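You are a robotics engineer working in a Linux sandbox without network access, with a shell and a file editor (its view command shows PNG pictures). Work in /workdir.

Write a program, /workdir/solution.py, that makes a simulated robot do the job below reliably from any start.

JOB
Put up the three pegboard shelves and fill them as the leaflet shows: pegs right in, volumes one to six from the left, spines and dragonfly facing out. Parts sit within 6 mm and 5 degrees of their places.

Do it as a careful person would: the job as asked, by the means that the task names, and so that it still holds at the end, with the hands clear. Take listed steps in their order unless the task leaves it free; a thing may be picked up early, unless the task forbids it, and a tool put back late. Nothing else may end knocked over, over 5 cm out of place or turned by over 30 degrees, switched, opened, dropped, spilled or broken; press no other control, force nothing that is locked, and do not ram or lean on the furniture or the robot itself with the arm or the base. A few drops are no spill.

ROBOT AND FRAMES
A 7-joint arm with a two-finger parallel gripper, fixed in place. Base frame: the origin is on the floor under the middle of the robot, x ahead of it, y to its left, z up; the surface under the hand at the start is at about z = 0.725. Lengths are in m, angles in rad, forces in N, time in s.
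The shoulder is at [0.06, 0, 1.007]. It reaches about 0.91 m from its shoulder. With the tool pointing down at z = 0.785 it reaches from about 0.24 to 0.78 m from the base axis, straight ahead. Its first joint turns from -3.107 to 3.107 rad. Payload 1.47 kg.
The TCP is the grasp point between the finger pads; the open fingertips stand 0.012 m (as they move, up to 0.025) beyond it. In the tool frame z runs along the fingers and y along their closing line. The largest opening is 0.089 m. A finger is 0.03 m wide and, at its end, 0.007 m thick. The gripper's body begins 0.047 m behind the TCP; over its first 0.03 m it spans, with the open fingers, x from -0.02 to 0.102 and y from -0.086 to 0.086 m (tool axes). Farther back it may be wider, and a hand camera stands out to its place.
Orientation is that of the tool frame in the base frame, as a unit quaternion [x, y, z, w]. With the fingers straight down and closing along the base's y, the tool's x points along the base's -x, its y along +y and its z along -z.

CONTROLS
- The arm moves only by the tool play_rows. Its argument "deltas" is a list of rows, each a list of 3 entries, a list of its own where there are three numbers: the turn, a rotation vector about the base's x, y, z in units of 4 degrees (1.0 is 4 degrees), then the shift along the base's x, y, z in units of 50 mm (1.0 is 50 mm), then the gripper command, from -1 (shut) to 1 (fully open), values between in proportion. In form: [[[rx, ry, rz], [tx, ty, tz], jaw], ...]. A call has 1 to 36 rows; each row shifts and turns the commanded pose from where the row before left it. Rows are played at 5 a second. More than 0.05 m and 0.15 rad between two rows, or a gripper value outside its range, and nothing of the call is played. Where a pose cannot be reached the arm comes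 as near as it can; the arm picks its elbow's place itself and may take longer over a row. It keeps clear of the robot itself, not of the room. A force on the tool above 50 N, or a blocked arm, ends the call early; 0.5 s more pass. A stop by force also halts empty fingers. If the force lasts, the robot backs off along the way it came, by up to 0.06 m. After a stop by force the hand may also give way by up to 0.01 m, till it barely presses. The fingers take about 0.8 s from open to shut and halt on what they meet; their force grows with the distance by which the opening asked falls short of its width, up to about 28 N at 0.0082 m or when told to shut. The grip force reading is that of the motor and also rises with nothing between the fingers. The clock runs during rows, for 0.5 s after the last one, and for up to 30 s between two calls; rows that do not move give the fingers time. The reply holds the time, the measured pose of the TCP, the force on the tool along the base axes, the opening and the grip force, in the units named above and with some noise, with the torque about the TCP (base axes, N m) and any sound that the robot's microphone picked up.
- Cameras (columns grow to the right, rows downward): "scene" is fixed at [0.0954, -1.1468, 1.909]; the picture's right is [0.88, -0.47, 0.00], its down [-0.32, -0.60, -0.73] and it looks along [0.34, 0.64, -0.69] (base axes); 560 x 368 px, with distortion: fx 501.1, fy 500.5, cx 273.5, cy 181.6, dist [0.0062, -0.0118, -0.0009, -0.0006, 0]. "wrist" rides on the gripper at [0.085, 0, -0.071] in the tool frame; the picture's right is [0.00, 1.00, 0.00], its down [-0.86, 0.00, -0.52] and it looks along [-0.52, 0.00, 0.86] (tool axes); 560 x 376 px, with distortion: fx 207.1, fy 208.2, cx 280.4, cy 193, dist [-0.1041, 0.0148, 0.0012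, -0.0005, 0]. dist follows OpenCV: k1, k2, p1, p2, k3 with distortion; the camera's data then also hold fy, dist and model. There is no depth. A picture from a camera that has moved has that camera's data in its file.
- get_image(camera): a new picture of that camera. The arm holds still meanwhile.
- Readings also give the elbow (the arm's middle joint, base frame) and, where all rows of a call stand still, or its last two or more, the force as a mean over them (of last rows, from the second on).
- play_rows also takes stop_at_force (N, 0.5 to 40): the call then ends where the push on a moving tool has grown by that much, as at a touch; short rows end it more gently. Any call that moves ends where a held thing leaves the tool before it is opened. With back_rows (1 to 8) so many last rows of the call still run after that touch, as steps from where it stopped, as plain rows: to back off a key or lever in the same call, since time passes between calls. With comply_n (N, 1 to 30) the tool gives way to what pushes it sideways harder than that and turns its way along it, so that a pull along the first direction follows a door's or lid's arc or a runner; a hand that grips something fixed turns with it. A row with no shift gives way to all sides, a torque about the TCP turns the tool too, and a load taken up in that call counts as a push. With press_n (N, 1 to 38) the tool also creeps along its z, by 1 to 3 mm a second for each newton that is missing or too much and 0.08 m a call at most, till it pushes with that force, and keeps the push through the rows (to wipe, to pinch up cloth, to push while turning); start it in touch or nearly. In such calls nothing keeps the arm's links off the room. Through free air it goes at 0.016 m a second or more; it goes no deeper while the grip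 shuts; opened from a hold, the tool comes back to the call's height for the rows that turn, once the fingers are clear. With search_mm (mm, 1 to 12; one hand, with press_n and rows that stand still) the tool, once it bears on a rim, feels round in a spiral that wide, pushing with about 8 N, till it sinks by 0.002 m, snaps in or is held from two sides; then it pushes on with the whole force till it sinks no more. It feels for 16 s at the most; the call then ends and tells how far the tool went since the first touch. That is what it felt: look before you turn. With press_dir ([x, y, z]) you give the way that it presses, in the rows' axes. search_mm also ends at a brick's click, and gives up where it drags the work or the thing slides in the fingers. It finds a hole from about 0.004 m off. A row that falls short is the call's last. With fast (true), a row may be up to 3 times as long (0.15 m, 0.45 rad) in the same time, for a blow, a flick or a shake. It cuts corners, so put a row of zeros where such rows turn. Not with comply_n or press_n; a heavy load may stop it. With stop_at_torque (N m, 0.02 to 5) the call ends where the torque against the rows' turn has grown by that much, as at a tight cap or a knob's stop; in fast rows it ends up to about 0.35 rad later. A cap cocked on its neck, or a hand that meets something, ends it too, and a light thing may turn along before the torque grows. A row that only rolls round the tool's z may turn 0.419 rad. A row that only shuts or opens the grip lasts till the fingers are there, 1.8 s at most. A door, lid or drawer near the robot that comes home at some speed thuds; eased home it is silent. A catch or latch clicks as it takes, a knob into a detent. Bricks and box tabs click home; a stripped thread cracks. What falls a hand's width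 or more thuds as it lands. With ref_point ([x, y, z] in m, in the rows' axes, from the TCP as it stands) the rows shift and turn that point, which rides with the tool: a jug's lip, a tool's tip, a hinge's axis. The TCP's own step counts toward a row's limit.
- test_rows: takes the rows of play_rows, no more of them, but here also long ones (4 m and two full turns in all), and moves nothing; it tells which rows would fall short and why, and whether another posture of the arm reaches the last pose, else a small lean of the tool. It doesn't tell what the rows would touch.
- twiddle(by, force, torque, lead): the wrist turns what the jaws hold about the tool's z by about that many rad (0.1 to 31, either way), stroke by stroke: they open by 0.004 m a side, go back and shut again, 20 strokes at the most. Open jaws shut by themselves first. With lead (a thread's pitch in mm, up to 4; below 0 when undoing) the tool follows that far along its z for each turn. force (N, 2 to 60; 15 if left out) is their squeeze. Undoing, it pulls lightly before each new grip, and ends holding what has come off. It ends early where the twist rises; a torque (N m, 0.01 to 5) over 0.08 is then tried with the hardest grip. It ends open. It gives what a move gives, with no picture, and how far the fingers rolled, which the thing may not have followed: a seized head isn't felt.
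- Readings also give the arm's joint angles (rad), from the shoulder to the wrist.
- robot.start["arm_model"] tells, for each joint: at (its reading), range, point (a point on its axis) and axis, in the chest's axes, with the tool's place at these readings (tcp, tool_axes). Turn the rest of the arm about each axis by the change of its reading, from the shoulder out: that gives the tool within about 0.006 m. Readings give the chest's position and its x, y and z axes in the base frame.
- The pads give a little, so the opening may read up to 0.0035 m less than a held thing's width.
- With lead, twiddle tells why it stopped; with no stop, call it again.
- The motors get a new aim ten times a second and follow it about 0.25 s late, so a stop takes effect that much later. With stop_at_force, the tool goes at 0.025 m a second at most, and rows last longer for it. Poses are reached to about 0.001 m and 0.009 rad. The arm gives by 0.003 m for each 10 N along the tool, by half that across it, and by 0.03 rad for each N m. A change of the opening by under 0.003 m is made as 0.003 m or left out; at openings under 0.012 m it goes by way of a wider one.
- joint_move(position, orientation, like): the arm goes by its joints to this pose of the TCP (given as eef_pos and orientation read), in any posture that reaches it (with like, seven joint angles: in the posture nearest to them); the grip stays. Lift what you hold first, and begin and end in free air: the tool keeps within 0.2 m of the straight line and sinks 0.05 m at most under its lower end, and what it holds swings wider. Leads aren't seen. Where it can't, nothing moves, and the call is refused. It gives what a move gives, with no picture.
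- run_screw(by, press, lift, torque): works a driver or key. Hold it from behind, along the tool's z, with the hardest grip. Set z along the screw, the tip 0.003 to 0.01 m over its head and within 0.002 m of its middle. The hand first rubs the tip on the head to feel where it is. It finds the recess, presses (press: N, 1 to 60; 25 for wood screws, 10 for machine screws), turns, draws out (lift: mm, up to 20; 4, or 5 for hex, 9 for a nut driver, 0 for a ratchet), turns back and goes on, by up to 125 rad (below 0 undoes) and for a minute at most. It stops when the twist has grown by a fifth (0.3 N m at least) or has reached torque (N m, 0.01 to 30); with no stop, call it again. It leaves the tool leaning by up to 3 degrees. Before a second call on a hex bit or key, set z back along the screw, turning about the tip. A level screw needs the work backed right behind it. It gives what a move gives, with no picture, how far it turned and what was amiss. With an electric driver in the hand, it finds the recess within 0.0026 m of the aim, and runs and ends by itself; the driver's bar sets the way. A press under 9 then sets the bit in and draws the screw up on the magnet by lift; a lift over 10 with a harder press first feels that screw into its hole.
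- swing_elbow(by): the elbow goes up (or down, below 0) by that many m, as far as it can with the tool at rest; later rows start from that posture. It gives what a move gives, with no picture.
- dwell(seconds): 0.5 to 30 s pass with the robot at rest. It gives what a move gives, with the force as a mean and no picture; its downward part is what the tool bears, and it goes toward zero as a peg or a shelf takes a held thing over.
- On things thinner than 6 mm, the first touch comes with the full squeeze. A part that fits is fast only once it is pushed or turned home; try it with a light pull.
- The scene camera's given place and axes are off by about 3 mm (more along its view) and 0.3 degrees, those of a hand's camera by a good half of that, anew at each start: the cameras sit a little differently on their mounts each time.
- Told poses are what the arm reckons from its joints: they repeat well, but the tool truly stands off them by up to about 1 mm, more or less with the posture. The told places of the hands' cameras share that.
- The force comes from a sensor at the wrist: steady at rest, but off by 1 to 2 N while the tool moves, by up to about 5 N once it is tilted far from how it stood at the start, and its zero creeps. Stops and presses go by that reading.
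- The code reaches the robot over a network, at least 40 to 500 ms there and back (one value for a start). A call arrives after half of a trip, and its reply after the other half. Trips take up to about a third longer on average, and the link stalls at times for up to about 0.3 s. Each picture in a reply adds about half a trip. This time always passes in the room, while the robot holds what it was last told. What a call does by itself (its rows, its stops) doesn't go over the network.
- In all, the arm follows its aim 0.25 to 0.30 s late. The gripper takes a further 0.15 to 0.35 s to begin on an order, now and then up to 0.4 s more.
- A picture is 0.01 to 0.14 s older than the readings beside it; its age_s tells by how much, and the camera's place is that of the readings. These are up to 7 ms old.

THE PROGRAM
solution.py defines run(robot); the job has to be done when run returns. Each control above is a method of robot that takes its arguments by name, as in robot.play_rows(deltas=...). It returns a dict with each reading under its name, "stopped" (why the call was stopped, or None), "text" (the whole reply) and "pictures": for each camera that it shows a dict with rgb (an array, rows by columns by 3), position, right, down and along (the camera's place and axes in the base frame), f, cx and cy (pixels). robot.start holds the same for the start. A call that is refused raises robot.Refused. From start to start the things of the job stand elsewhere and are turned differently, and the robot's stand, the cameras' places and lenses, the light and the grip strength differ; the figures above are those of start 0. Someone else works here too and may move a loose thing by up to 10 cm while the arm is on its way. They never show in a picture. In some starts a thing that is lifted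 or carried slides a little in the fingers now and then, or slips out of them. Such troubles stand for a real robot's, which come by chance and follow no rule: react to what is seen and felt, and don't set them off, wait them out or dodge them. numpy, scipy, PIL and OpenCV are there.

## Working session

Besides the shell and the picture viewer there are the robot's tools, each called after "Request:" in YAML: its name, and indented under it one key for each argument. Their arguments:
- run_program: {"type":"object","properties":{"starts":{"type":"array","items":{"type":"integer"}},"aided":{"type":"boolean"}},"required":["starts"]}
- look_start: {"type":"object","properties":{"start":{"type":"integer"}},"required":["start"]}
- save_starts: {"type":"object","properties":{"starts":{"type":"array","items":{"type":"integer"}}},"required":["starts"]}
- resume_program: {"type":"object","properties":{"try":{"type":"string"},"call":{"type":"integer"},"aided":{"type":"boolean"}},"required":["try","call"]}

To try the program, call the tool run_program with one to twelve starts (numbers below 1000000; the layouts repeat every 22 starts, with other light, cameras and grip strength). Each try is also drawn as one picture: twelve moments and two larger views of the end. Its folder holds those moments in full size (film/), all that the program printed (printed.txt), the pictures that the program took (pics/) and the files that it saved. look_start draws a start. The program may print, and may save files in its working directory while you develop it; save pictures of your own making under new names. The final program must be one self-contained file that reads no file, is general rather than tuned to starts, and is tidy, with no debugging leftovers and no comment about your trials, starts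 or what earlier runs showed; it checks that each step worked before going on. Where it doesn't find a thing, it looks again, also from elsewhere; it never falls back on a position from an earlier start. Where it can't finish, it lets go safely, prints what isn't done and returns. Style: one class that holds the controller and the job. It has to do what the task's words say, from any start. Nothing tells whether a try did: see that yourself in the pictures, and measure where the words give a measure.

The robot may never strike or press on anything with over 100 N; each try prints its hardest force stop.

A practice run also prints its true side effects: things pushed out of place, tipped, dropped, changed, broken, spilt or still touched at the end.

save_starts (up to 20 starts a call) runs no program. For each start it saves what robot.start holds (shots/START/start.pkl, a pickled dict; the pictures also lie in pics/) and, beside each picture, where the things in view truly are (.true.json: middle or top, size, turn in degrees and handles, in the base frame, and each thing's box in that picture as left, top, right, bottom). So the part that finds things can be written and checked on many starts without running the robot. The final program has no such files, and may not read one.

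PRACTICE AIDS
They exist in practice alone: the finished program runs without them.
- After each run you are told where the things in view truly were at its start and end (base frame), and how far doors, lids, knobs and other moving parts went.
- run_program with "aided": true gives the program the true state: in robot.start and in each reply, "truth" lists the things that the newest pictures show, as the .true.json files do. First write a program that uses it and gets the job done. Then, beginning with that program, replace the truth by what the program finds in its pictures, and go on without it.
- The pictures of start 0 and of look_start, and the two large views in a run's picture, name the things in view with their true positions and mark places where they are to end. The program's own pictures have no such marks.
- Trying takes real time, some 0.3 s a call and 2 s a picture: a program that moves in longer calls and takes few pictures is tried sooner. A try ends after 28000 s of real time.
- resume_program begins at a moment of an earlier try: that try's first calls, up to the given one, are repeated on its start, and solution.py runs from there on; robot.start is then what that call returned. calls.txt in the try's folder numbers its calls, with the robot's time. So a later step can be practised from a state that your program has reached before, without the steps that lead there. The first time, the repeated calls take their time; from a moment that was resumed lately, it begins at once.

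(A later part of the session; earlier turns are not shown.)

```bash
cd /workdir && cat src/b_init.py
```

```text
class ShelfJob:
    """The arm's controller, the eye and the job itself. A step that fails raises RuntimeError."""

    def __init__(self, robot):
        self.robot = robot
        self.random = np.random.default_rng(0)
        self.mount = np.eye(4)
        self.cast = np.zeros(3)
        self.masks = {}
        self.board = None
        self.fixed = np.concatenate([boxes_mm((190, 1200, -1500, 800, 600, TABLE / MM)), OWN_BASE])
        self.things = []
        self.held = None
        self.jaw = 1.0
        self.read_arm(robot.start)
        self.note(robot.start)

    # -------------------------------------------------------------- kinematics

    def read_arm(self, start):
        model = start['arm_model']
        chest = np.eye(4)
        chest[:3] = np.c_[np.transpose(start['chest axes']), start['chest position']]
        self.joints_at, self.limits = np.array(model['at']), np.array(model['range']).T
        self.points = carried(chest, np.array(model['point']))
        self.axes = unit(np.array(model['axis']) @ chest[:3, :3].T)
        self.screws = np.zeros((7, 4, 4))
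        self.screws[:, :3, :3] = np.cross(np.eye(3), self.axes[:, None])
        self.screws[:, :3, 3] = np.cross(self.points, self.axes)
        self.tool_at = chest @ shift(model['tcp']) @ turn(
            Rotation.from_matrix(np.transpose(model['tool_axes'])).as_rotvec())
        links = []
        for _, origin, y, z, span in ARM_LINKS:
            frame = shift(self.points[origin])
            frame[:3, :3] = np.c_[np.cross(self.axes[y], self.axes[z]), self.axes[y], self.axes[z]]
            links.append(posed(frame, boxes_mm(span)))
        self.link_boxes = links

    def chain(self, q):
        """The motion of each link for a stack of postures."""
        angle = (np.atleast_2d(q) - self.joints_at).T[..., None, None]
        steps = (np.eye(4) + np.sin(angle) * self.screws[:, None]
                 + (1 - np.cos(angle)) * (self.screws @ self.screws)[:, None])
        return np.array(list(itertools.accumulate(steps, np.matmul)))

    def tool_of(self, q):
        return self.chain(q)[6] @ self.tool_at

    def jacobian(self, q):
        links = self.chain(q)
        tool = links[6] @ self.tool_at
        axes = np.einsum('jnab,jb->nja', links[..., :3, :3], self.axes)
        points = np.einsum('jnab,jb->nja', links[..., :3, :3], self.points) + links[..., :3, 3].swapaxes(0, 1)
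        return tool, np.concatenate([np.cross(axes, tool[:, None, :3, 3] - points), LEVER * axes], 2).swapaxes(1, 2)

    def solve(self, T, q, rounds):
        """Steps a stack of postures toward a tool pose by the least joint motion; tells which got there."""
        for _ in range(rounds + 1):
            tool, J = self.jacobian(q)
            miss = np.c_[T[:3, 3] - tool[:, :3, 3],
                         LEVER * Rotation.from_matrix(T[:3, :3] @ tool[:, :3, :3].swapaxes(1, 2)).as_rotvec()]
            there = np.linalg.norm(miss, axis=1) < 0.0005
            if there.all():
                break
            step = (J.swapaxes(1, 2) @ np.linalg.solve(J @ J.swapaxes(1, 2) + 1e-4 * np.eye(6), miss[..., None]))[..., 0]
            step *= np.minimum(1, 0.4 / (np.abs(step).max(1, keepdims=True) + 1e-9))
            q = np.clip(q + step, self.limits[0] + 0.04, self.limits[1] - 0.04)
        return q, there

    def strain(self, q):
        """A cost for postures near a joint's end, near a singularity or with the elbow swung far out."""
        room = np.minimum(q - self.limits[0], self.limits[1] - q)
        weakest = np.linalg.svd(self.jacobian(q)[1], compute_uv=False)[:, -1]
        return (6 * np.maximum(0.35 - room, 0).sum(1) + 40 * np.maximum(0.075 - weakest, 0)
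                + 0.8 * np.maximum(np.abs(q[:, 2]) - 0.6, 0) + 2 * np.maximum(-0.9 - q[:, 1], 0))

    def arm_boxes(self, q):
        links = self.chain(q)
        return np.concatenate([posed(links[entry[0]], box) for entry, box in zip(ARM_LINKS, self.link_boxes)], 1)

    # ------------------------------------------------------------------ motion

    def note(self, reply):
        self.T = shift(reply['eef_pos']) @ turn(Rotation.from_quat(reply['orientation']).as_rotvec())
        self.q = np.array(reply['joint angles'], float)
        self.force = np.array(reply['wrist_force'], float)
        self.width = reply['gripper_width']
        self.stopped = reply['stopped']
        self.reply = reply  #D
        return reply

    def row(self, twist=np.zeros(6)):
        return [(twist[3:] / (4 * DEG)).tolist(), (twist[:3] / 0.05).tolist(), self.jaw]

    def play(self, rows, **options):
        self.note(self.robot.play_rows(deltas=rows, **options))
        self.log('play', len(rows), options)  #D
        return not self.stopped

    def move(self, *path, step=0.03, **options):
        """Goes through the tool poses in straight lines; false if something stopped the move."""
        for index, goal in enumerate(path):
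            rows, start = [], self.T
            for _ in range(3):
                way = twist_between(start, goal)
                count = max(1, int(np.ceil(max(np.linalg.norm(way[:3]), np.linalg.norm(way[3:]) * LEVER) / step)))
                if not self.play([self.row(way / count)] * min(count, 36), **options):
                    return False
                if count <= 36:
                    break
                start = self.T
        return True

    def arrive(self, T, step=0.03):
        """Moves to a pose in free air and takes out what is left of the error."""
        if not self.move(T, step=step):
            return False
        miss = twist_between(self.T, T)
        return max(np.linalg.norm(miss[:3]), 0.1 * np.linalg.norm(miss[3:])) < 0.0008 or self.move(T)

    def set_jaws(self, width):
        jaw = float(np.clip(2 * width / OPENING - 1, -1, 1))
        if jaw != self.jaw:
            self.jaw = jaw
            self.play([self.row()])
            for _ in range(2):
                if width > 0 and abs(self.width - width) > 0.003:
                    self.play([self.row()] * 2)

    def swing(self, q):
        """A joint move to a posture; false if it was refused or stopped."""
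        T = self.tool_of(q)[0]
        try:
            self.note(self.robot.joint_move(position=T[:3, 3].tolist(), like=q.tolist(),
                                            orientation=Rotation.from_matrix(T[:3, :3]).as_quat().tolist()))
        except self.robot.Refused:
            self.log('refused', q.round(2), T[:3, 3].round(3))  #D
            return False
        self.log('swing', 'like', q.round(2), 'off', np.abs(q - self.q).max().round(2))  #D
        return not self.stopped

    def look(self):
        reply = self.robot.get_image(camera='wrist')
        self.truth = reply.get('truth')  #D
        self.audit()  #D
        return self.view_from(reply['pictures']['wrist'])

    # --------------------------------------------------------------- clearance

    def world(self, *left_out):
        """All boxes but those of the given things, each with its thing if that may be set aside."""
        things = [thing for thing in self.things if thing.T is not None and thing is not self.held
                  and not any(thing is other for other in left_out)]
        return Record(boxes=np.concatenate([self.fixed] + [posed(thing.T, thing.shape.box) for thing in things]),
                      owners=[None] * len(self.fixed) + [thing.name if thing.movable else None for thing in things])

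    @staticmethod
    def swept(path, step=0.015):
        poses = [path[0]]
        for start, goal in zip(path, path[1:]):
            way = twist_between(start, goal)
            count = int(max(np.linalg.norm(way[:3]), np.linalg.norm(way[3:]) * LEVER) / step) + 1
            poses += [twisted(start, way * (k + 1) / count) for k in range(count)]
        return np.array(poses)

    @staticmethod
    def judge(boxes, world, need=0.0):
        """What the boxes would touch (None stands for anything fixed), and a cost for near misses."""
        gaps = box_gaps(boxes, world.boxes, np.max(need) + 0.015) - need
        return {world.owners[k] for k in np.nonzero(gaps < 0)[0]}, float((1 - np.maximum(gaps, 0) / 0.015).sum())

    def hand_clash(self, path, width, world):
        hand = hand_boxes(width)
        hand[:, 3, :3] += HAND_MARGINS[:, None]
        return self.judge(posed(self.swept(path), hand), world)

    def airborne(self):
        """The hand and its load as boxes in the tool frame."""
        load = [posed(self.held.grip, self.held.shape.box)] if self.held else []
        return np.concatenate([hand_boxes(self.width)] + load)

    def follow(self, q, path):
        """The postures that rows along a path lead through, for a stack of first postures."""
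        trail, fine = [], np.ones(len(q), bool)
        for T in self.swept(path, 0.03):
            before = q
            q, there = self.solve(T, q, 4)
            fine &= there & (np.abs(q - before).max(1) < 0.4)
            trail.append(q)
            if not fine.any():
                break
        return np.stack(trail, 1), fine

    def trail_cost(self, trail, world):
        touched, near = self.judge(self.arm_boxes(trail), world, ARM_MARGIN)
        return touched, self.strain(trail).max() + 0.3 * near

    def postures(self, path, world, draws=40):
        """Postures at a path's first pose from which rows can follow it, as (blockers, cost, posture)."""
        key = max(path, key=lambda T: np.linalg.norm(carried(T, -0.25 * EZ) - self.points[1]))
        place = next(k for k, T in enumerate(path) if T is key)
        seeds = self.random.uniform([-0.7, -0.3, -0.5, 0.7, -2.9, -1.2, -2.5], [0.7, 0.8, 0.5, 2.0, 2.9, 2.0, 2.5],
                                    (draws, 7))
        seeds[::4, 4] *= 0.2
        seeds[:, 0] += np.arctan2(*(carried(key, -0.2 * EZ) - self.points[0])[1::-1])
        q, there = self.solve(key, np.vstack([self.q, seeds]), 30)
        if not there.any():
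            return []
        trail, fine = self.follow(q[there], path[place::-1])
        if not fine.any():
            return []
        trail, fine = self.follow(trail[fine, -1], path)
        trail, found = trail[fine], []
        for each in trail:
            touched, cost = self.trail_cost(each, world)
            if None not in touched:
                found.append((touched, cost + 0.1 * np.abs(each[0] - self.q).sum(), each[0]))
        return sorted(found, key=lambda entry: 10 * len(entry[0]) + entry[1])

    @staticmethod
    def leeway(boxes, world, wanted):
        """The clearance to keep from each box of the world: as wanted, or less where the boxes are nearer already."""
        gaps = box_gaps(boxes, world.boxes)
        return np.minimum(wanted, np.minimum(0.7 * gaps, gaps - 0.001))

    def joint_line_clear(self, a, b, world, needs):
        line = np.linspace(a, b, int(np.abs(b - a).max() / 0.05) + 2)
        return not (self.judge(posed(self.tool_of(line), self.airborne()), world, needs[0])[0]
                    or self.judge(self.arm_boxes(line), world, needs[1])[0])

    def joint_route(self, goal, world):
        """Postures that lead to the goal by clear straight lines in joint space, or None."""
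        ends = np.array([self.q, goal])
        needs = (self.leeway(posed(self.tool_of(ends), self.airborne()), world, 0.025),
                 self.leeway(self.arm_boxes(ends), world, 2 * ARM_MARGIN))
        if self.joint_line_clear(*ends, world, needs):
            return [goal]
        for count in (1,) * 40 + (2,) * 80:
            share = np.linspace(0, 1, count + 2)[1:-1, None] if count == 1 else np.array([[0.1], [0.9]])
            vias = ends[0] + share * (ends[1] - ends[0]) + self.random.normal(0, 0.2, (count, 7))
            vias[:, 1] -= self.random.uniform(0.1, 0.8)
            vias[:, 3] += self.random.uniform(-0.4, 0.4)
            route = [self.q, *np.clip(vias, self.limits[0] + 0.15, self.limits[1] - 0.15), goal]
            if self.strain(np.array(route[1:-1])).max() < 3 and all(
                    self.joint_line_clear(a, b, world, needs) for a, b in zip(route, route[1:])):
                return route[1:]
        return None

    def next_leg(self, goal):
        """As much of the joint line to the goal as keeps the tool near its own straight line."""
        for share in (1, 0.7, 0.5, 0.35, 0.25):
            end = self.q + share * (goal - self.q)
            places = self.tool_of(np.linspace(self.q, end, 15))[:, :3, 3]
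            if (np.linalg.norm(places - np.linspace(places[0], places[-1], 15), axis=1).max() < 0.14
                    and places[:, 2].min() > places[[0, -1], 2].min() - 0.035):
                break
        return end

    def travel(self, goal, world):
        """Goes to a posture by joint moves; false if no way is found or the way is cut short."""
        for via in self.joint_route(goal, world) or []:
            for _ in range(14):
                leg = self.next_leg(via)
                if not self.swing(leg):
                    return False
                if np.allclose(leg, via):
                    break
        return np.linalg.norm(self.T[:3, 3] - self.tool_of(goal)[0, :3, 3]) < 0.02

    def can_follow(self, path, world, limit):
        trail, fine = self.follow(self.q[None], [self.T] + path)
        if not fine[0]:
            return False
        touched, cost = self.trail_cost(trail[0], world)
        return not touched and cost < limit

    def go_straight(self, path, world):
        """Goes to a path's first pose by rows, if that is clear and leaves the arm fit for the rest."""
        need = self.leeway(posed(np.array([self.T, path[0]]), self.airborne()), world, 0.025)
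        return (not self.judge(posed(self.swept([self.T, path[0]]), self.airborne()), world, need)[0]
                and self.can_follow(path, world, 0.8) and self.move(path[0], step=0.04)
                and self.can_follow(path, world, 2.0))

    def go_by_joints(self, path, world):
        """Goes to a path's first pose by joint moves, trying one sort of posture after another."""
        tried = []
        for touched, cost, q in self.postures(path, world, 240):
            if touched or len(tried) > 3 or any(np.abs(q - other).max() < 0.5 for other in tried):
                continue
            tried.append(q)
            if self.travel(q, world) and self.can_follow(path, world, cost + 1.5):
                return True
            self.check_load()
        return False

    def rise(self, height):
        """Lifts the tool, and draws it in where the arm would be too stretched; false if it cannot."""
        world, inward = self.world(), unit((self.points[1] - self.T[:3, 3]) * (1, 1, 0))
        for way in (EZ, unit(EZ + 0.5 * inward), unit(EZ + 1.5 * inward), inward):
            goal = moved(self.T, way * height)
            if (not self.judge(posed(self.swept([self.T, goal])[1:], self.airborne()), world, -0.002)[0]
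                    and self.can_follow([goal], world, 5.0)):
                return self.move(goal)
        return False

    def go_to_start(self, path):
        """Brings the tool to a path's first pose, in a posture from which rows can follow the path.

        Joint moves need more room than rows, so where they are refused they begin and end higher up.
        """
        world, inward = self.world(), unit((self.points[1] - path[0][:3, 3]) * (1, 1, 0))
        if self.go_straight(path, world):
            return
        self.check_load()
        if self.go_by_joints(path, world):
            return
        for height, back in ((0.06, 0.02), (0.1, 0.08), (0.16, 0.02), (0.2, 0.1)):
            entry = [moved(path[0], height * EZ + back * inward)] + path
            if self.T[2, 3] < TABLE + 0.4:
                self.rise(0.06)
            self.check_load()
            if (self.go_straight(entry, world) or self.go_by_joints(entry, world)) and self.move(path[0]):
                return
        self.check_load()
        raise RuntimeError('the arm found no way there')
```

```bash
cd /workdir && cat src/c_vision.py src/d_search.py src/e_survey.py
```

```text
    # ---------------------------------------------------------------- pictures

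    def view_from(self, picture):
        """A wrist picture with what the edge search needs."""
        told = np.eye(4)
        told[:3] = np.array([picture[key] for key in ('right', 'down', 'along', 'position')]).T
        told[:3, :3] = Rotation.from_matrix(told[:3, :3]).as_matrix()
        level = cv2.GaussianBlur(np.log(picture['rgb'].astype(np.float32) + 12), (0, 0), 0.7)
        view = Record(told=told, T=told @ self.mount, level=level, dist=np.array(picture['dist'], float),
                      focal=np.array([picture['f'], picture['fy']]), centre=np.array([picture['cx'], picture['cy']]),
                      slopes=[cv2.Scharr(level, cv2.CV_32F, dx, 1 - dx, scale=1 / 32) for dx in (1, 0)],
                      colour=cv2.blur(picture['rgb'].astype(np.float32), (3, 3)), tool=self.T)
        view.free = self.free_of_hand(view)
        return view

    def free_of_hand(self, view):
        """The pixels in which the gripper itself does not show."""
        key = round(self.width / 0.002)
        if key not in self.masks:
            height, width = view.level.shape[:2]
            pixels = np.stack(np.meshgrid(np.arange(0, width, 2.0), np.arange(0, height, 2.0)), -1)
            flat = cv2.undistortPoints((pixels.reshape(-1, 1, 2) - view.centre) / view.focal, np.eye(3), view.dist)
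            far = carried(view.T, np.c_[flat[:, 0], np.ones(len(flat))])
            mask = ~hidden(view.T[:3, 3], far, posed(view.tool, hand_boxes(self.width)[:10]))
            mask = cv2.resize(mask.reshape(pixels.shape[:2]).astype(np.uint8), (width, height))
            self.masks[key] = cv2.erode(mask, np.ones((7, 7)), borderValue=0) > 0
        return self.masks[key]

    @staticmethod
    def project(view, points):
        local = (points - view.T[:3, 3]) @ view.T[:3, :3]
        x, y = np.moveaxis(local[..., :2] / np.maximum(local[..., 2:], 1e-4), -1, 0)
        k1, k2, p1, p2, k3 = view.dist
        r2 = np.minimum(x * x + y * y, 4.5)
        gain = 1 + r2 * (k1 + r2 * (k2 + r2 * k3))
        return np.stack([x * gain + 2 * p1 * x * y + p2 * (r2 + 2 * x * x),
                         y * gain + 2 * p2 * x * y + p1 * (r2 + 2 * y * y)], -1) * view.focal + view.centre

    @staticmethod
    def in_picture(view, pixels):
        height, width = view.free.shape
        return view.free[np.clip(pixels[..., 1], 0, height - 1).astype(int),
                         np.clip(pixels[..., 0], 0, width - 1).astype(int)]

    def seen(self, view, points, screens):
        ok = self.in_picture(view, self.project(view, points))
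        if ok.any() and len(screens):
            ok[ok] = ~hidden(view.T[:3, 3], points[ok], screens)
        return ok

    def colour_of(self, points, normal, views, screens):
        """Log colours of surface points, freed of the camera's cast, from all views that show them."""
        found = [np.zeros((0, 3))]
        for view in views:
            ok = self.seen(view, points, screens)
            if normal is not None:
                ok &= unit(view.T[:3, 3] - points) @ normal > 0.2
            u, v = self.project(view, points[ok]).round().astype(int).T
            found.append(np.log(view.colour[v, u] + 5) - self.cast)
        return np.vstack(found)

    # ------------------------------------------------------------- edge models

    def edge_peaks(self, edges, T, view, screens, reach):
        """Looks across each visible edge sample and lists the strongest steps in colour near it."""
        points = carried(T, edges[:, :3])
        along, n1, n2 = (edges[:, k:k + 3] @ T[:3, :3].T for k in (3, 6, 9))
        sight = unit(view.T[:3, 3] - points)
        f1, f2, smooth = (n1 * sight).sum(1), (n2 * sight).sum(1), edges[:, 12] > 0
        ok = np.where(smooth, f1 * f2 < 0, np.maximum(f1, f2) > 0.08)
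        along = np.where(smooth[:, None], unit(np.cross(n1 + n2, sight)), along)
        ok[ok] = self.seen(view, points[ok], screens)
        if not ok.any():
            return None
        points, along, across = points[ok], along[ok], unit(np.cross(along, sight))[ok]
        pixels = self.project(view, points)
        run = self.project(view, points + along * MM) - pixels
        weight = np.minimum(np.linalg.norm(run, axis=1) / 0.6, 1)
        run = unit(run)
        normal = run[:, ::-1] * (1, -1)
        scale = ((self.project(view, points + across * MM) - pixels) * normal).sum(1) / MM
        count = int(min(np.abs(scale).max() * reach + 3, 45) / 0.5)
        steps = np.arange(-count, count + 1) * 0.5
        taps = (pixels[:, None, None] + steps[:, None] * normal[:, None, None]
                + np.array([-2, 0, 2])[:, None, None] * run[:, None, None]).astype(np.float32)
        gx, gy = (cv2.remap(slope, taps.reshape(len(points), -1, 2), None, cv2.INTER_CUBIC)
                  .reshape(len(points), 3, -1, 3).mean(1) for slope in view.slopes)
        strong, astray = (np.linalg.norm(gx * d[:, :1, None] + gy * d[:, 1:, None], axis=2) for d in (normal, run))
        left, middle, right = strong[:, :-2], strong[:, 1:-1], strong[:, 2:]
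        value = np.maximum(middle - astray[:, 1:-1] - 0.006, 0) * (middle > left) * (middle >= right)
        value *= self.in_picture(view, taps[:, 1, 1:-1])
        place = steps[1:-1] + 0.25 * (left - right) / np.minimum(left + right - 2 * middle, -1e-9)
        best = np.argsort(-value, axis=1)[:, :8]
        value = np.take_along_axis(value, best, 1)
        padding = ((0, 0), (0, 8 - best.shape[1]))
        return Record(points=points, pull=across * scale[:, None], weight=weight,
                      place=np.pad(np.take_along_axis(place, best, 1), padding),
                      value=np.pad(value / (value + 0.03), padding))

    @staticmethod
    def pixel_rates(peaks, origin):
        """How far each sample moves across its edge for a twist about the origin."""
        return np.c_[peaks.pull, np.cross(peaks.points - origin, peaks.pull)]

    @staticmethod
    def settle(rates, place, value, weight, step, blurs, prior=0.05):
        """Draws the samples to their nearest peaks; gives the step and how firmly it is held."""
        for blur in blurs:
            miss = place - (rates @ step)[:, None]
            pull = value * np.exp(-0.5 * (miss / blur) ** 2)
            total = pull.sum(1)
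            trust = weight * total / (total + 0.3)
            firm = rates.T @ (rates * trust[:, None]) + prior * np.eye(len(step))
            step = step + np.linalg.solve(
                firm, rates.T @ (trust * (pull * miss).sum(1) / (total + 1e-9)) - prior * step)
        return step, firm

    def fit(self, edges, T, views, screens, moves, scales=(1.0, 0.25)):
        """Fits an edge model. The rows of moves are the twists that span the search."""
        size = np.linalg.norm(edges[:, :3], axis=1).max()
        result = Record(T=T, score=0.0, count=0.0, spread=np.full(len(moves), np.inf))
        for scale in scales:
            span = moves * scale
            reach = np.linalg.norm(span[:, :3].sum(0)) + np.linalg.norm(span[:, 3:].sum(0)) * size * 0.7
            sets = [peaks for peaks in (self.edge_peaks(edges, result.T, view, screens, max(reach, 0.003))
                                        for view in views) if peaks]
            if not sets:
                return Record(T=T, score=0.0, count=0.0, spread=result.spread)
            rates = np.vstack([self.pixel_rates(peaks, result.T[:3, 3]) for peaks in sets]) @ span.T
            place, value, weight = (np.concatenate([getattr(peaks, key) for peaks in sets])
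                                    for key in ('place', 'value', 'weight'))
            side = {1: 41, 2: 25, 3: 13, 4: 7}.get(len(moves), 3)
            trials = np.array(list(itertools.product(np.linspace(-1, 1, side), repeat=len(moves))), np.float32)
            blur = np.maximum(np.linalg.norm(rates, axis=1) / (side - 1), 0.7)
            some = slice(None, None, len(rates) // 400 + 1)
            bins = np.arange(-48, 48.1, 0.5, dtype=np.float32)
            table = (value[some, :, None] * np.exp(
                -0.5 * ((bins - place[some, :, None]) / blur[some, None, None]) ** 2)).max(1) * weight[some, None]
            index = np.clip(rates[some].astype(np.float32) @ trials.T * 2 + 96.5, 0, 192).astype(np.int32)
            step = trials[np.take_along_axis(table, index, 1).sum(0).argmax()]
            step, firm = self.settle(rates, place, value, weight, step, [blur[:, None]] * 2 + [0.8] * 4)
            miss = place - (rates @ step)[:, None]
            score = (value * np.exp(-0.5 * (miss / 0.8) ** 2)).max(1) @ weight / (weight.sum() + 10)
            result = Record(T=twisted(result.T, step @ span), score=score, count=weight.sum(),
                            spread=np.sqrt(np.diag(np.linalg.inv(firm))) * scale)
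        return result

    @staticmethod
    def flat_moves(reach, angle):
        """The twists of a thing that stands on a level surface."""
        return np.diag([reach, reach, 0, 0, 0, angle])[[0, 1, 5] if angle else [0, 1]]

    # ---------------------------------------------------------------- pegboard

    def find_pegboard(self, view):
        """A first guess of the pegboard's pose from the pattern of its dark holes, or None."""
        grey = view.level.mean(2)
        spots = cv2.GaussianBlur(grey, (0, 0), 7) - cv2.GaussianBlur(grey, (0, 0), 2)
        spots = np.clip(spots, -0.05, 0.15) * view.free
        holes = grid_mm([0], HOLE_COLUMNS, HOLE_ROWS)
        places = grid_mm(np.arange(700, 930, 4), np.arange(-300, 300, 4), [TABLE / MM])
        best, found = 0.06, None
        for yaw in np.arange(-10, 10.1, 1.0) * DEG:
            pixels = self.project(view, places[:, None] + carried(turn(EZ * yaw), holes)).astype(np.float32)
            score = cv2.remap(spots, pixels, None, cv2.INTER_LINEAR).mean(1)
            if score.max() > best:
                best, found = score.max(), shift(places[score.argmax()]) @ turn(EZ * yaw)
        return found

    def calibrate(self, T, views):
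        """Fits the pegboard's pose and the camera's seat on the hand together to the holes."""
        T = self.fit(PEGBOARD_EDGES, T, views, [], self.flat_moves(0.006, 1.5 * DEG)).T
        own = np.diag([0.01, 0.01, 0.002, 0, 0, 0.03])[[0, 1, 2, 5]]
        seat = np.diag([0.0015] * 3 + [0.003] * 3)
        start, step = T, np.zeros(10)
        for blurs in ([2.0, 1.5, 1.2], [1.2, 1.0], [0.8] * 3):
            rates, sets = [], []
            for view in views:
                peaks = self.edge_peaks(PEGBOARD_EDGES, T, view, [], 0.005)
                if peaks:
                    axes = np.kron(np.eye(2), view.T[:3, :3])
                    rates.append(np.c_[self.pixel_rates(peaks, T[:3, 3]) @ own.T,
                                       -self.pixel_rates(peaks, view.T[:3, 3]) @ axes @ seat])
                    sets.append(peaks)
            rates = np.vstack(rates)
            place, value, weight = (np.concatenate([getattr(peaks, key) for peaks in sets])
                                    for key in ('place', 'value', 'weight'))
            step, _ = self.settle(rates, place + (rates @ step)[:, None], value, weight, step, blurs, prior=6.0)
            T = twisted(start, step[:4] @ own)
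            self.mount = twisted(np.eye(4), step[4:] @ seat)
            for view in views:
                view.T = view.told @ self.mount
        between = carried(T, grid_mm([0], HOLE_COLUMNS[1:] - 40, HOLE_ROWS[1:] + 30))
        grey = np.median(self.colour_of(between, -T[:3, 0], views, []), axis=0)
        self.cast = self.cast + grey - grey.mean()
        return T
    # -------------------------------------------------------- looking for parts

    def plane_views(self, views, area, z, screens, from_z):
        """Each view's picture laid on a level plane, with a weight that is zero where screens show."""
        (x0, y0), (x1, y1) = area
        xs, ys = np.arange(x0, x1, CELL), np.arange(y0, y1, CELL)
        plane = np.stack(np.broadcast_arrays(xs, ys[:, None], z), -1).astype(np.float32)
        outlines = [corners(box) for box in screens]
        for view in views:
            eye = view.T[:3, 3]
            if eye[2] < z + 0.05:
                continue
            pixels = self.project(view, plane).astype(np.float32)
            free = self.in_picture(view, pixels).astype(np.uint8)
            for points in outlines:
                if points[:, 2].max() > from_z and points[:, 2].min() < eye[2] - 0.03:
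                    drop = eye[2] - np.clip(points[:, 2:], from_z, eye[2] - 0.03)
                    shadow = (eye[:2] + (points[:, :2] - eye[:2]) * (eye[2] - z) / drop - (x0, y0)) / CELL
                    cv2.fillConvexPoly(free, cv2.convexHull(shadow.round().astype(np.int32)), 0)
            steep = (eye[2] - z) ** 2 / ((plane - eye) ** 2).sum(2)
            weight = cv2.erode(free, np.ones((3, 3))) * np.clip(steep * 2 - 0.4, 0, 1)
            yield cv2.remap(view.level, pixels, None, cv2.INTER_LINEAR), weight.astype(np.float32)

    @staticmethod
    def summits(score, apart, count):
        """The cells of the highest local maxima."""
        top = (score >= cv2.dilate(score, np.ones((apart, apart)))) & (score > 0.01)
        cells = np.argwhere(top)
        return cells[np.argsort(-score[top])[:count]]

    def rectangle_spots(self, views, area, z, size, screens, count):
        """Places (x, y, yaw of the long side) at which the views agree on a level rectangle."""
        second = fourth = 0j
        total = 0.7
        for level, weight in self.plane_views(views, area, z, screens, z + 0.004):
            gx, gy = (cv2.Scharr(level, cv2.CV_32F, dx, 1 - dx, scale=1 / 32) for dx in (1, 0))
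            double = (gx * gx - gy * gy).sum(2) + 2j * (gx * gy).sum(2)
            strength = np.sqrt(np.abs(double))
            double /= strength ** 2 + 1e-9
            weight_here = weight * strength / (strength + 0.04)
            second, fourth = second + weight_here * double, fourth + weight_here * double ** 2
            total = total + weight
        if np.isscalar(total):
            return []
        pad = int(np.hypot(*size) / CELL / 2) + 2
        second, fourth = (np.pad(sums / total, pad).astype(np.complex64) for sums in (second, fourth))
        rows, columns = total.shape
        yaws = np.arange(0, np.pi, min(5 * DEG, 0.009 / size[0]))
        best, best_yaw = np.zeros(total.shape, np.float32), np.zeros(total.shape)
        for yaw in yaws:
            long = np.array([np.cos(yaw), np.sin(yaw)])
            short = np.array([-long[1], long[0]])
            common, signed = 0.6 * (fourth * np.exp(-4j * yaw)).real, (second * np.exp(-2j * yaw)).real
            score = 0
            for response, along, out, taps, share in ((common - signed, long * size[0], short * size[1], 10, 0.3),
                                                      (common + signed, short * size[1], long * size[0], 3, 0.2)):
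                response = cv2.GaussianBlur(response.astype(np.float32), (0, 0), 0.8)
                for side in (-0.5, 0.5):
                    cells = (((np.arange(taps)[:, None] + 0.5) / taps - 0.5) * along + side * out) / CELL + pad
                    mean = sum(response[j:j + rows, i:i + columns] for i, j in cells.round().astype(int)) / taps
                    score = score + share * np.sqrt(np.maximum(mean, 0))
            best_yaw[score > best] = yaw
            best = np.maximum(best, score)
        return [(area[0][0] + i * CELL, area[0][1] + j * CELL, best_yaw[j, i])
                for j, i in self.summits(best, 11, count)]

    def blob_spots(self, views, area, screens, count):
        """Places at which all views show something darker than the surface round it, or of another tint."""
        found, total = 0.0, 0.3
        for level, weight in self.plane_views(views, area, TABLE + 0.035, screens, 0.0):
            shown = (weight > 0).astype(np.float32)
            odd = level - cv2.blur(level * shown[..., None], (61, 61)) / (cv2.blur(shown, (61, 61))[..., None] + 1e-6)
            tint = np.linalg.norm(odd[..., ::2] - odd[..., 1:2], axis=2)
            found = found + weight * np.clip(tint / 0.15 + np.maximum(-odd.mean(2), 0) / 0.5 - 0.3, 0, 1)
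            total = total + weight
        if np.isscalar(total):
            return []
        score = cv2.GaussianBlur(((found / total) ** 2).astype(np.float32), (0, 0), 5)
        return [(area[0][0] + i * CELL, area[0][1] + j * CELL, 0.0) for j, i in self.summits(score, 15, count)]

    def looks_of(self, kind, T, views, screens):
        """The colour of each of a kind's marked patches; not a number where one is out of sight."""
        looks = {}
        for name, (points, normal) in KINDS[kind].patches.items():
            found = self.colour_of(carried(T, points), None if normal is None else T[:3, :3] @ normal, views, screens)
            looks[name] = np.median(found, axis=0) if len(found) > 2 else np.full(3, np.nan)
        return looks

    def likeness(self, kind, looks):
        """How well the colours suit the kind, from 0 to 1."""
        def above(value, limit):
            return 0.8 if np.isnan(value) else float(np.clip(1 + (value - limit) / 0.15, 0, 1))

        red, green, blue = looks['body']
        if kind == 'book':
            return above(0.25 - (red - blue), 0) * above(0.15 - abs(red - green), 0)
        if kind == 'vase':
            return above(blue - red, 0.12) * above(0.25 - (blue - green), 0) * above(0.45 - (green - red), 0)
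        if kind == 'plant':
            return above(looks['leaves'][1] - looks['leaves'][2], 0.15) * above(red - blue, 0.2) * above(
                looks['leaves'][1] - looks['leaves'][0], -0.05)
        if kind == 'bookend':
            return above(0.3 - abs(red - blue), 0) * above(0.1 - abs(green - (red + blue) / 2), 0)
        if kind == 'frame':
            return above(red - blue, -0.05) * above(0.22 - (red - green), 0)
        return above(red - blue, 0.15)

    def candidates(self, kind, spots, views, screens):
        """Fits a kind at each of the spots; the best come first."""
        shape, found = KINDS[kind], []
        for x, y, yaw in spots:
            middle = np.array([x, y, TABLE + shape.height])
            near = sorted((view for view in views if self.in_picture(view, self.project(view, middle))),
                          key=lambda view: np.linalg.norm(view.T[:3, 3] - middle))[:7]
            rests = [shift(x, y, TABLE + shape.height) @ turn(EZ * (yaw + more)) @ shape.rest for more in shape.yaws]
            if self.likeness(kind, self.looks_of(kind, rests[0], near, screens)) < 0.05:
                continue
            fit = max((self.fit(shape.edges, T, near, screens, self.flat_moves(*shape.slack)) for T in rests),
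                      key=lambda fit: fit.score)
            fit.kind, fit.views = kind, near
            fit.merit = fit.score * self.likeness(kind, self.looks_of(kind, fit.T, near, screens))
            found.append(fit)
        return sorted(found, key=lambda fit: -fit.merit)

    def search(self, kind, views, area, screens, count):
        """Candidates for a kind standing somewhere in the area."""
        shape = KINDS[kind]
        if shape.top is None:
            spots = self.blob_spots(views, area, screens, count)
        else:
            spots = self.rectangle_spots(views, area, TABLE + shape.top[0], shape.top[1:], screens, count)
        return self.candidates(kind, spots, views, screens)
    # ------------------------------------------------------------------ survey

    def look_from(self, eye, tilt, yaw=0.0, roll=0.0):
        """Takes a picture with the camera at a place; None if the arm cannot get there."""
        T = slant(tilt * DEG, yaw * DEG) @ turn(EZ * roll * DEG)
        T[:3, 3] = eye - T[:3, :3] @ CAMERA
        if self.judge(posed(T, self.airborne()), self.world(), 0.015)[0]:
            return None
        try:
            self.go_to_start([T])
        except RuntimeError:
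            return None
        return self.look()

    def locate_pegboard(self):
        """Finds the pegboard, which also places the furniture round it."""
        for y in (0.0, -0.12, 0.1):
            view = self.look_from(np.array([0.5, y, 1.2]), 60)
            guess = view and self.find_pegboard(view)
            if guess is not None:
                break
        else:
            raise RuntimeError('the pegboard was not found')
        bare = self.fixed
        self.fixed = np.concatenate([bare, posed(guess, np.concatenate([FURNITURE, CLUTTER]))])
        views = [view] + [self.look_from(carried(guess, np.array(eye) * MM), *angles) for eye, angles in (
            ((-230, 120, 370), (50, 10, -80)), ((-170, 0, 300), (85, 0, 0)), ((-230, -120, 370), (50, -10, 80)))]
        return bare, guess, [view for view in views if view]

    def survey(self):
        """Finds the pegboard and all parts from a sweep over the table."""
        bare, guess, views = self.locate_pegboard()
        sweep = [(x, y) for k, y in enumerate((-380, -170, 40, 210, 350)) for x in (-450, -290, -110)[::(-1) ** k]]
        views += filter(None, [self.look_from(carried(guess, np.array([x, y, 385]) * MM), 22 + (x > -200) * 6)
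                               for x, y in sweep])
        self.board = self.calibrate(guess, views)
        self.board[2, 3] = TABLE
        self.fixed = np.concatenate([bare, posed(self.board, FURNITURE)])
        self.log('pegboard', self.board[:3, 3].round(4), heading(self.board), twist_between(np.eye(4), self.mount).round(4), self.cast)  #D
        self.things = [self.new_thing(*step) for step in LEAFLET]
        self.find_all(views)

    def new_thing(self, name, kind, place, yaw):
        """A part not yet found. The pegs have play in their holes, so all that they carry sags a little."""
        goal = shift(np.array(place) * MM)
        if kind != 'peg':
            goal = moved(goal, z=goal[0, 3] * SAG - 0.0007) @ turn(-EY * SAG)
        return Record(name=name, kind=kind, shape=KINDS[kind], T=None, placed=False, movable=False,
                      goal=self.board @ goal @ turn(EZ * yaw * DEG))

    def screens(self, *left_out):
        """Everything that hides or confuses a part on the table."""
        return np.concatenate([self.world(*left_out).boxes[1:], posed(self.board, NOT_TABLE)])

    def table_area(self):
        return (self.board[0, 3] - 0.6, self.board[1, 3] - 0.56), (self.board[0, 3] + 0.11, self.board[1, 3] + 0.49)

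    def best_fits(self, kind, count, views, area, screens, spots=12):
        """Up to count good candidates that stand in nothing else."""
        found, solid = [], screens[screens[:, 3, :3].min(1) > 0.0045]
        for fit in self.search(kind, views, area, screens, spots):
            box = posed(fit.T, KINDS[kind].box)
            if len(found) < count and fit.merit > 0.34 and box_gaps(box, solid).min() > -0.012:
                found.append(fit)
                solid = np.concatenate([solid, box])
        return found

    def find_all(self, views):
        for kind in ('book', 'long board', 'short board', 'peg', 'vase', 'plant', 'bookend', 'frame'):
            things = [thing for thing in self.things if thing.kind == kind]
            fits = self.best_fits(kind, len(things), views, self.table_area(), self.screens())
            if kind == 'book':
                things = self.tell_volumes(things, fits)
            elif kind == 'bookend':
                fits.sort(key=lambda fit: -fit.T[0, 0])
            else:
                fits.sort(key=lambda fit: -fit.T[1, 3])
            for thing, fit in zip(things, fits):
                thing.T, thing.movable = fit.T, kind not in ('peg', 'long board', 'short board')
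                self.log('found', thing.name, fit.T[:3, 3].round(4), round(heading(fit.T) / DEG, 1), round(fit.merit, 2))  #D
        for thing in self.things:
            if thing.T is not None and not thing.movable:
                self.fixed = np.concatenate([self.fixed, posed(thing.T, HOLDERS[thing.kind])])

    def tell_volumes(self, books, fits):
        """The volumes that the fits show, told apart by their covers; also turns each fit spine to the front."""
        costs = np.zeros((len(fits), len(books)))
        for row, fit in zip(costs, fits):
            others = np.concatenate([self.screens()] + [posed(other.T, KINDS['book'].box)
                                                        for other in fits if other is not fit])
            if fit.T[0, 0] < 0:
                fit.T = fit.T @ turn(EZ * np.pi)
            looks = self.looks_of('book', fit.T, fit.views, others)
            if looks['spine'].mean() > looks['pages'].mean() + 0.5 and np.std(looks['pages'] - looks['body']) > 0.12:
                fit.T = fit.T @ turn(EZ * np.pi)
            sides = [looks[side] for side in ('left', 'right') if not np.isnan(looks[side][0])] or [looks['spine']]
            miss = np.nan_to_num(np.mean(sides, axis=0) - looks['body']) - (COVERS - np.log([235, 230, 215]))
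            row[:] = np.std(miss, axis=1) + 0.1 * np.abs(miss.mean(1) + 0.3)
            self.log('cover', fit.T[:2, 3].round(3), (np.mean(sides, axis=0) - looks['body']).round(2), row.round(2))  #D
        return [books[k] for k in linear_sum_assignment(costs)[1]]
```

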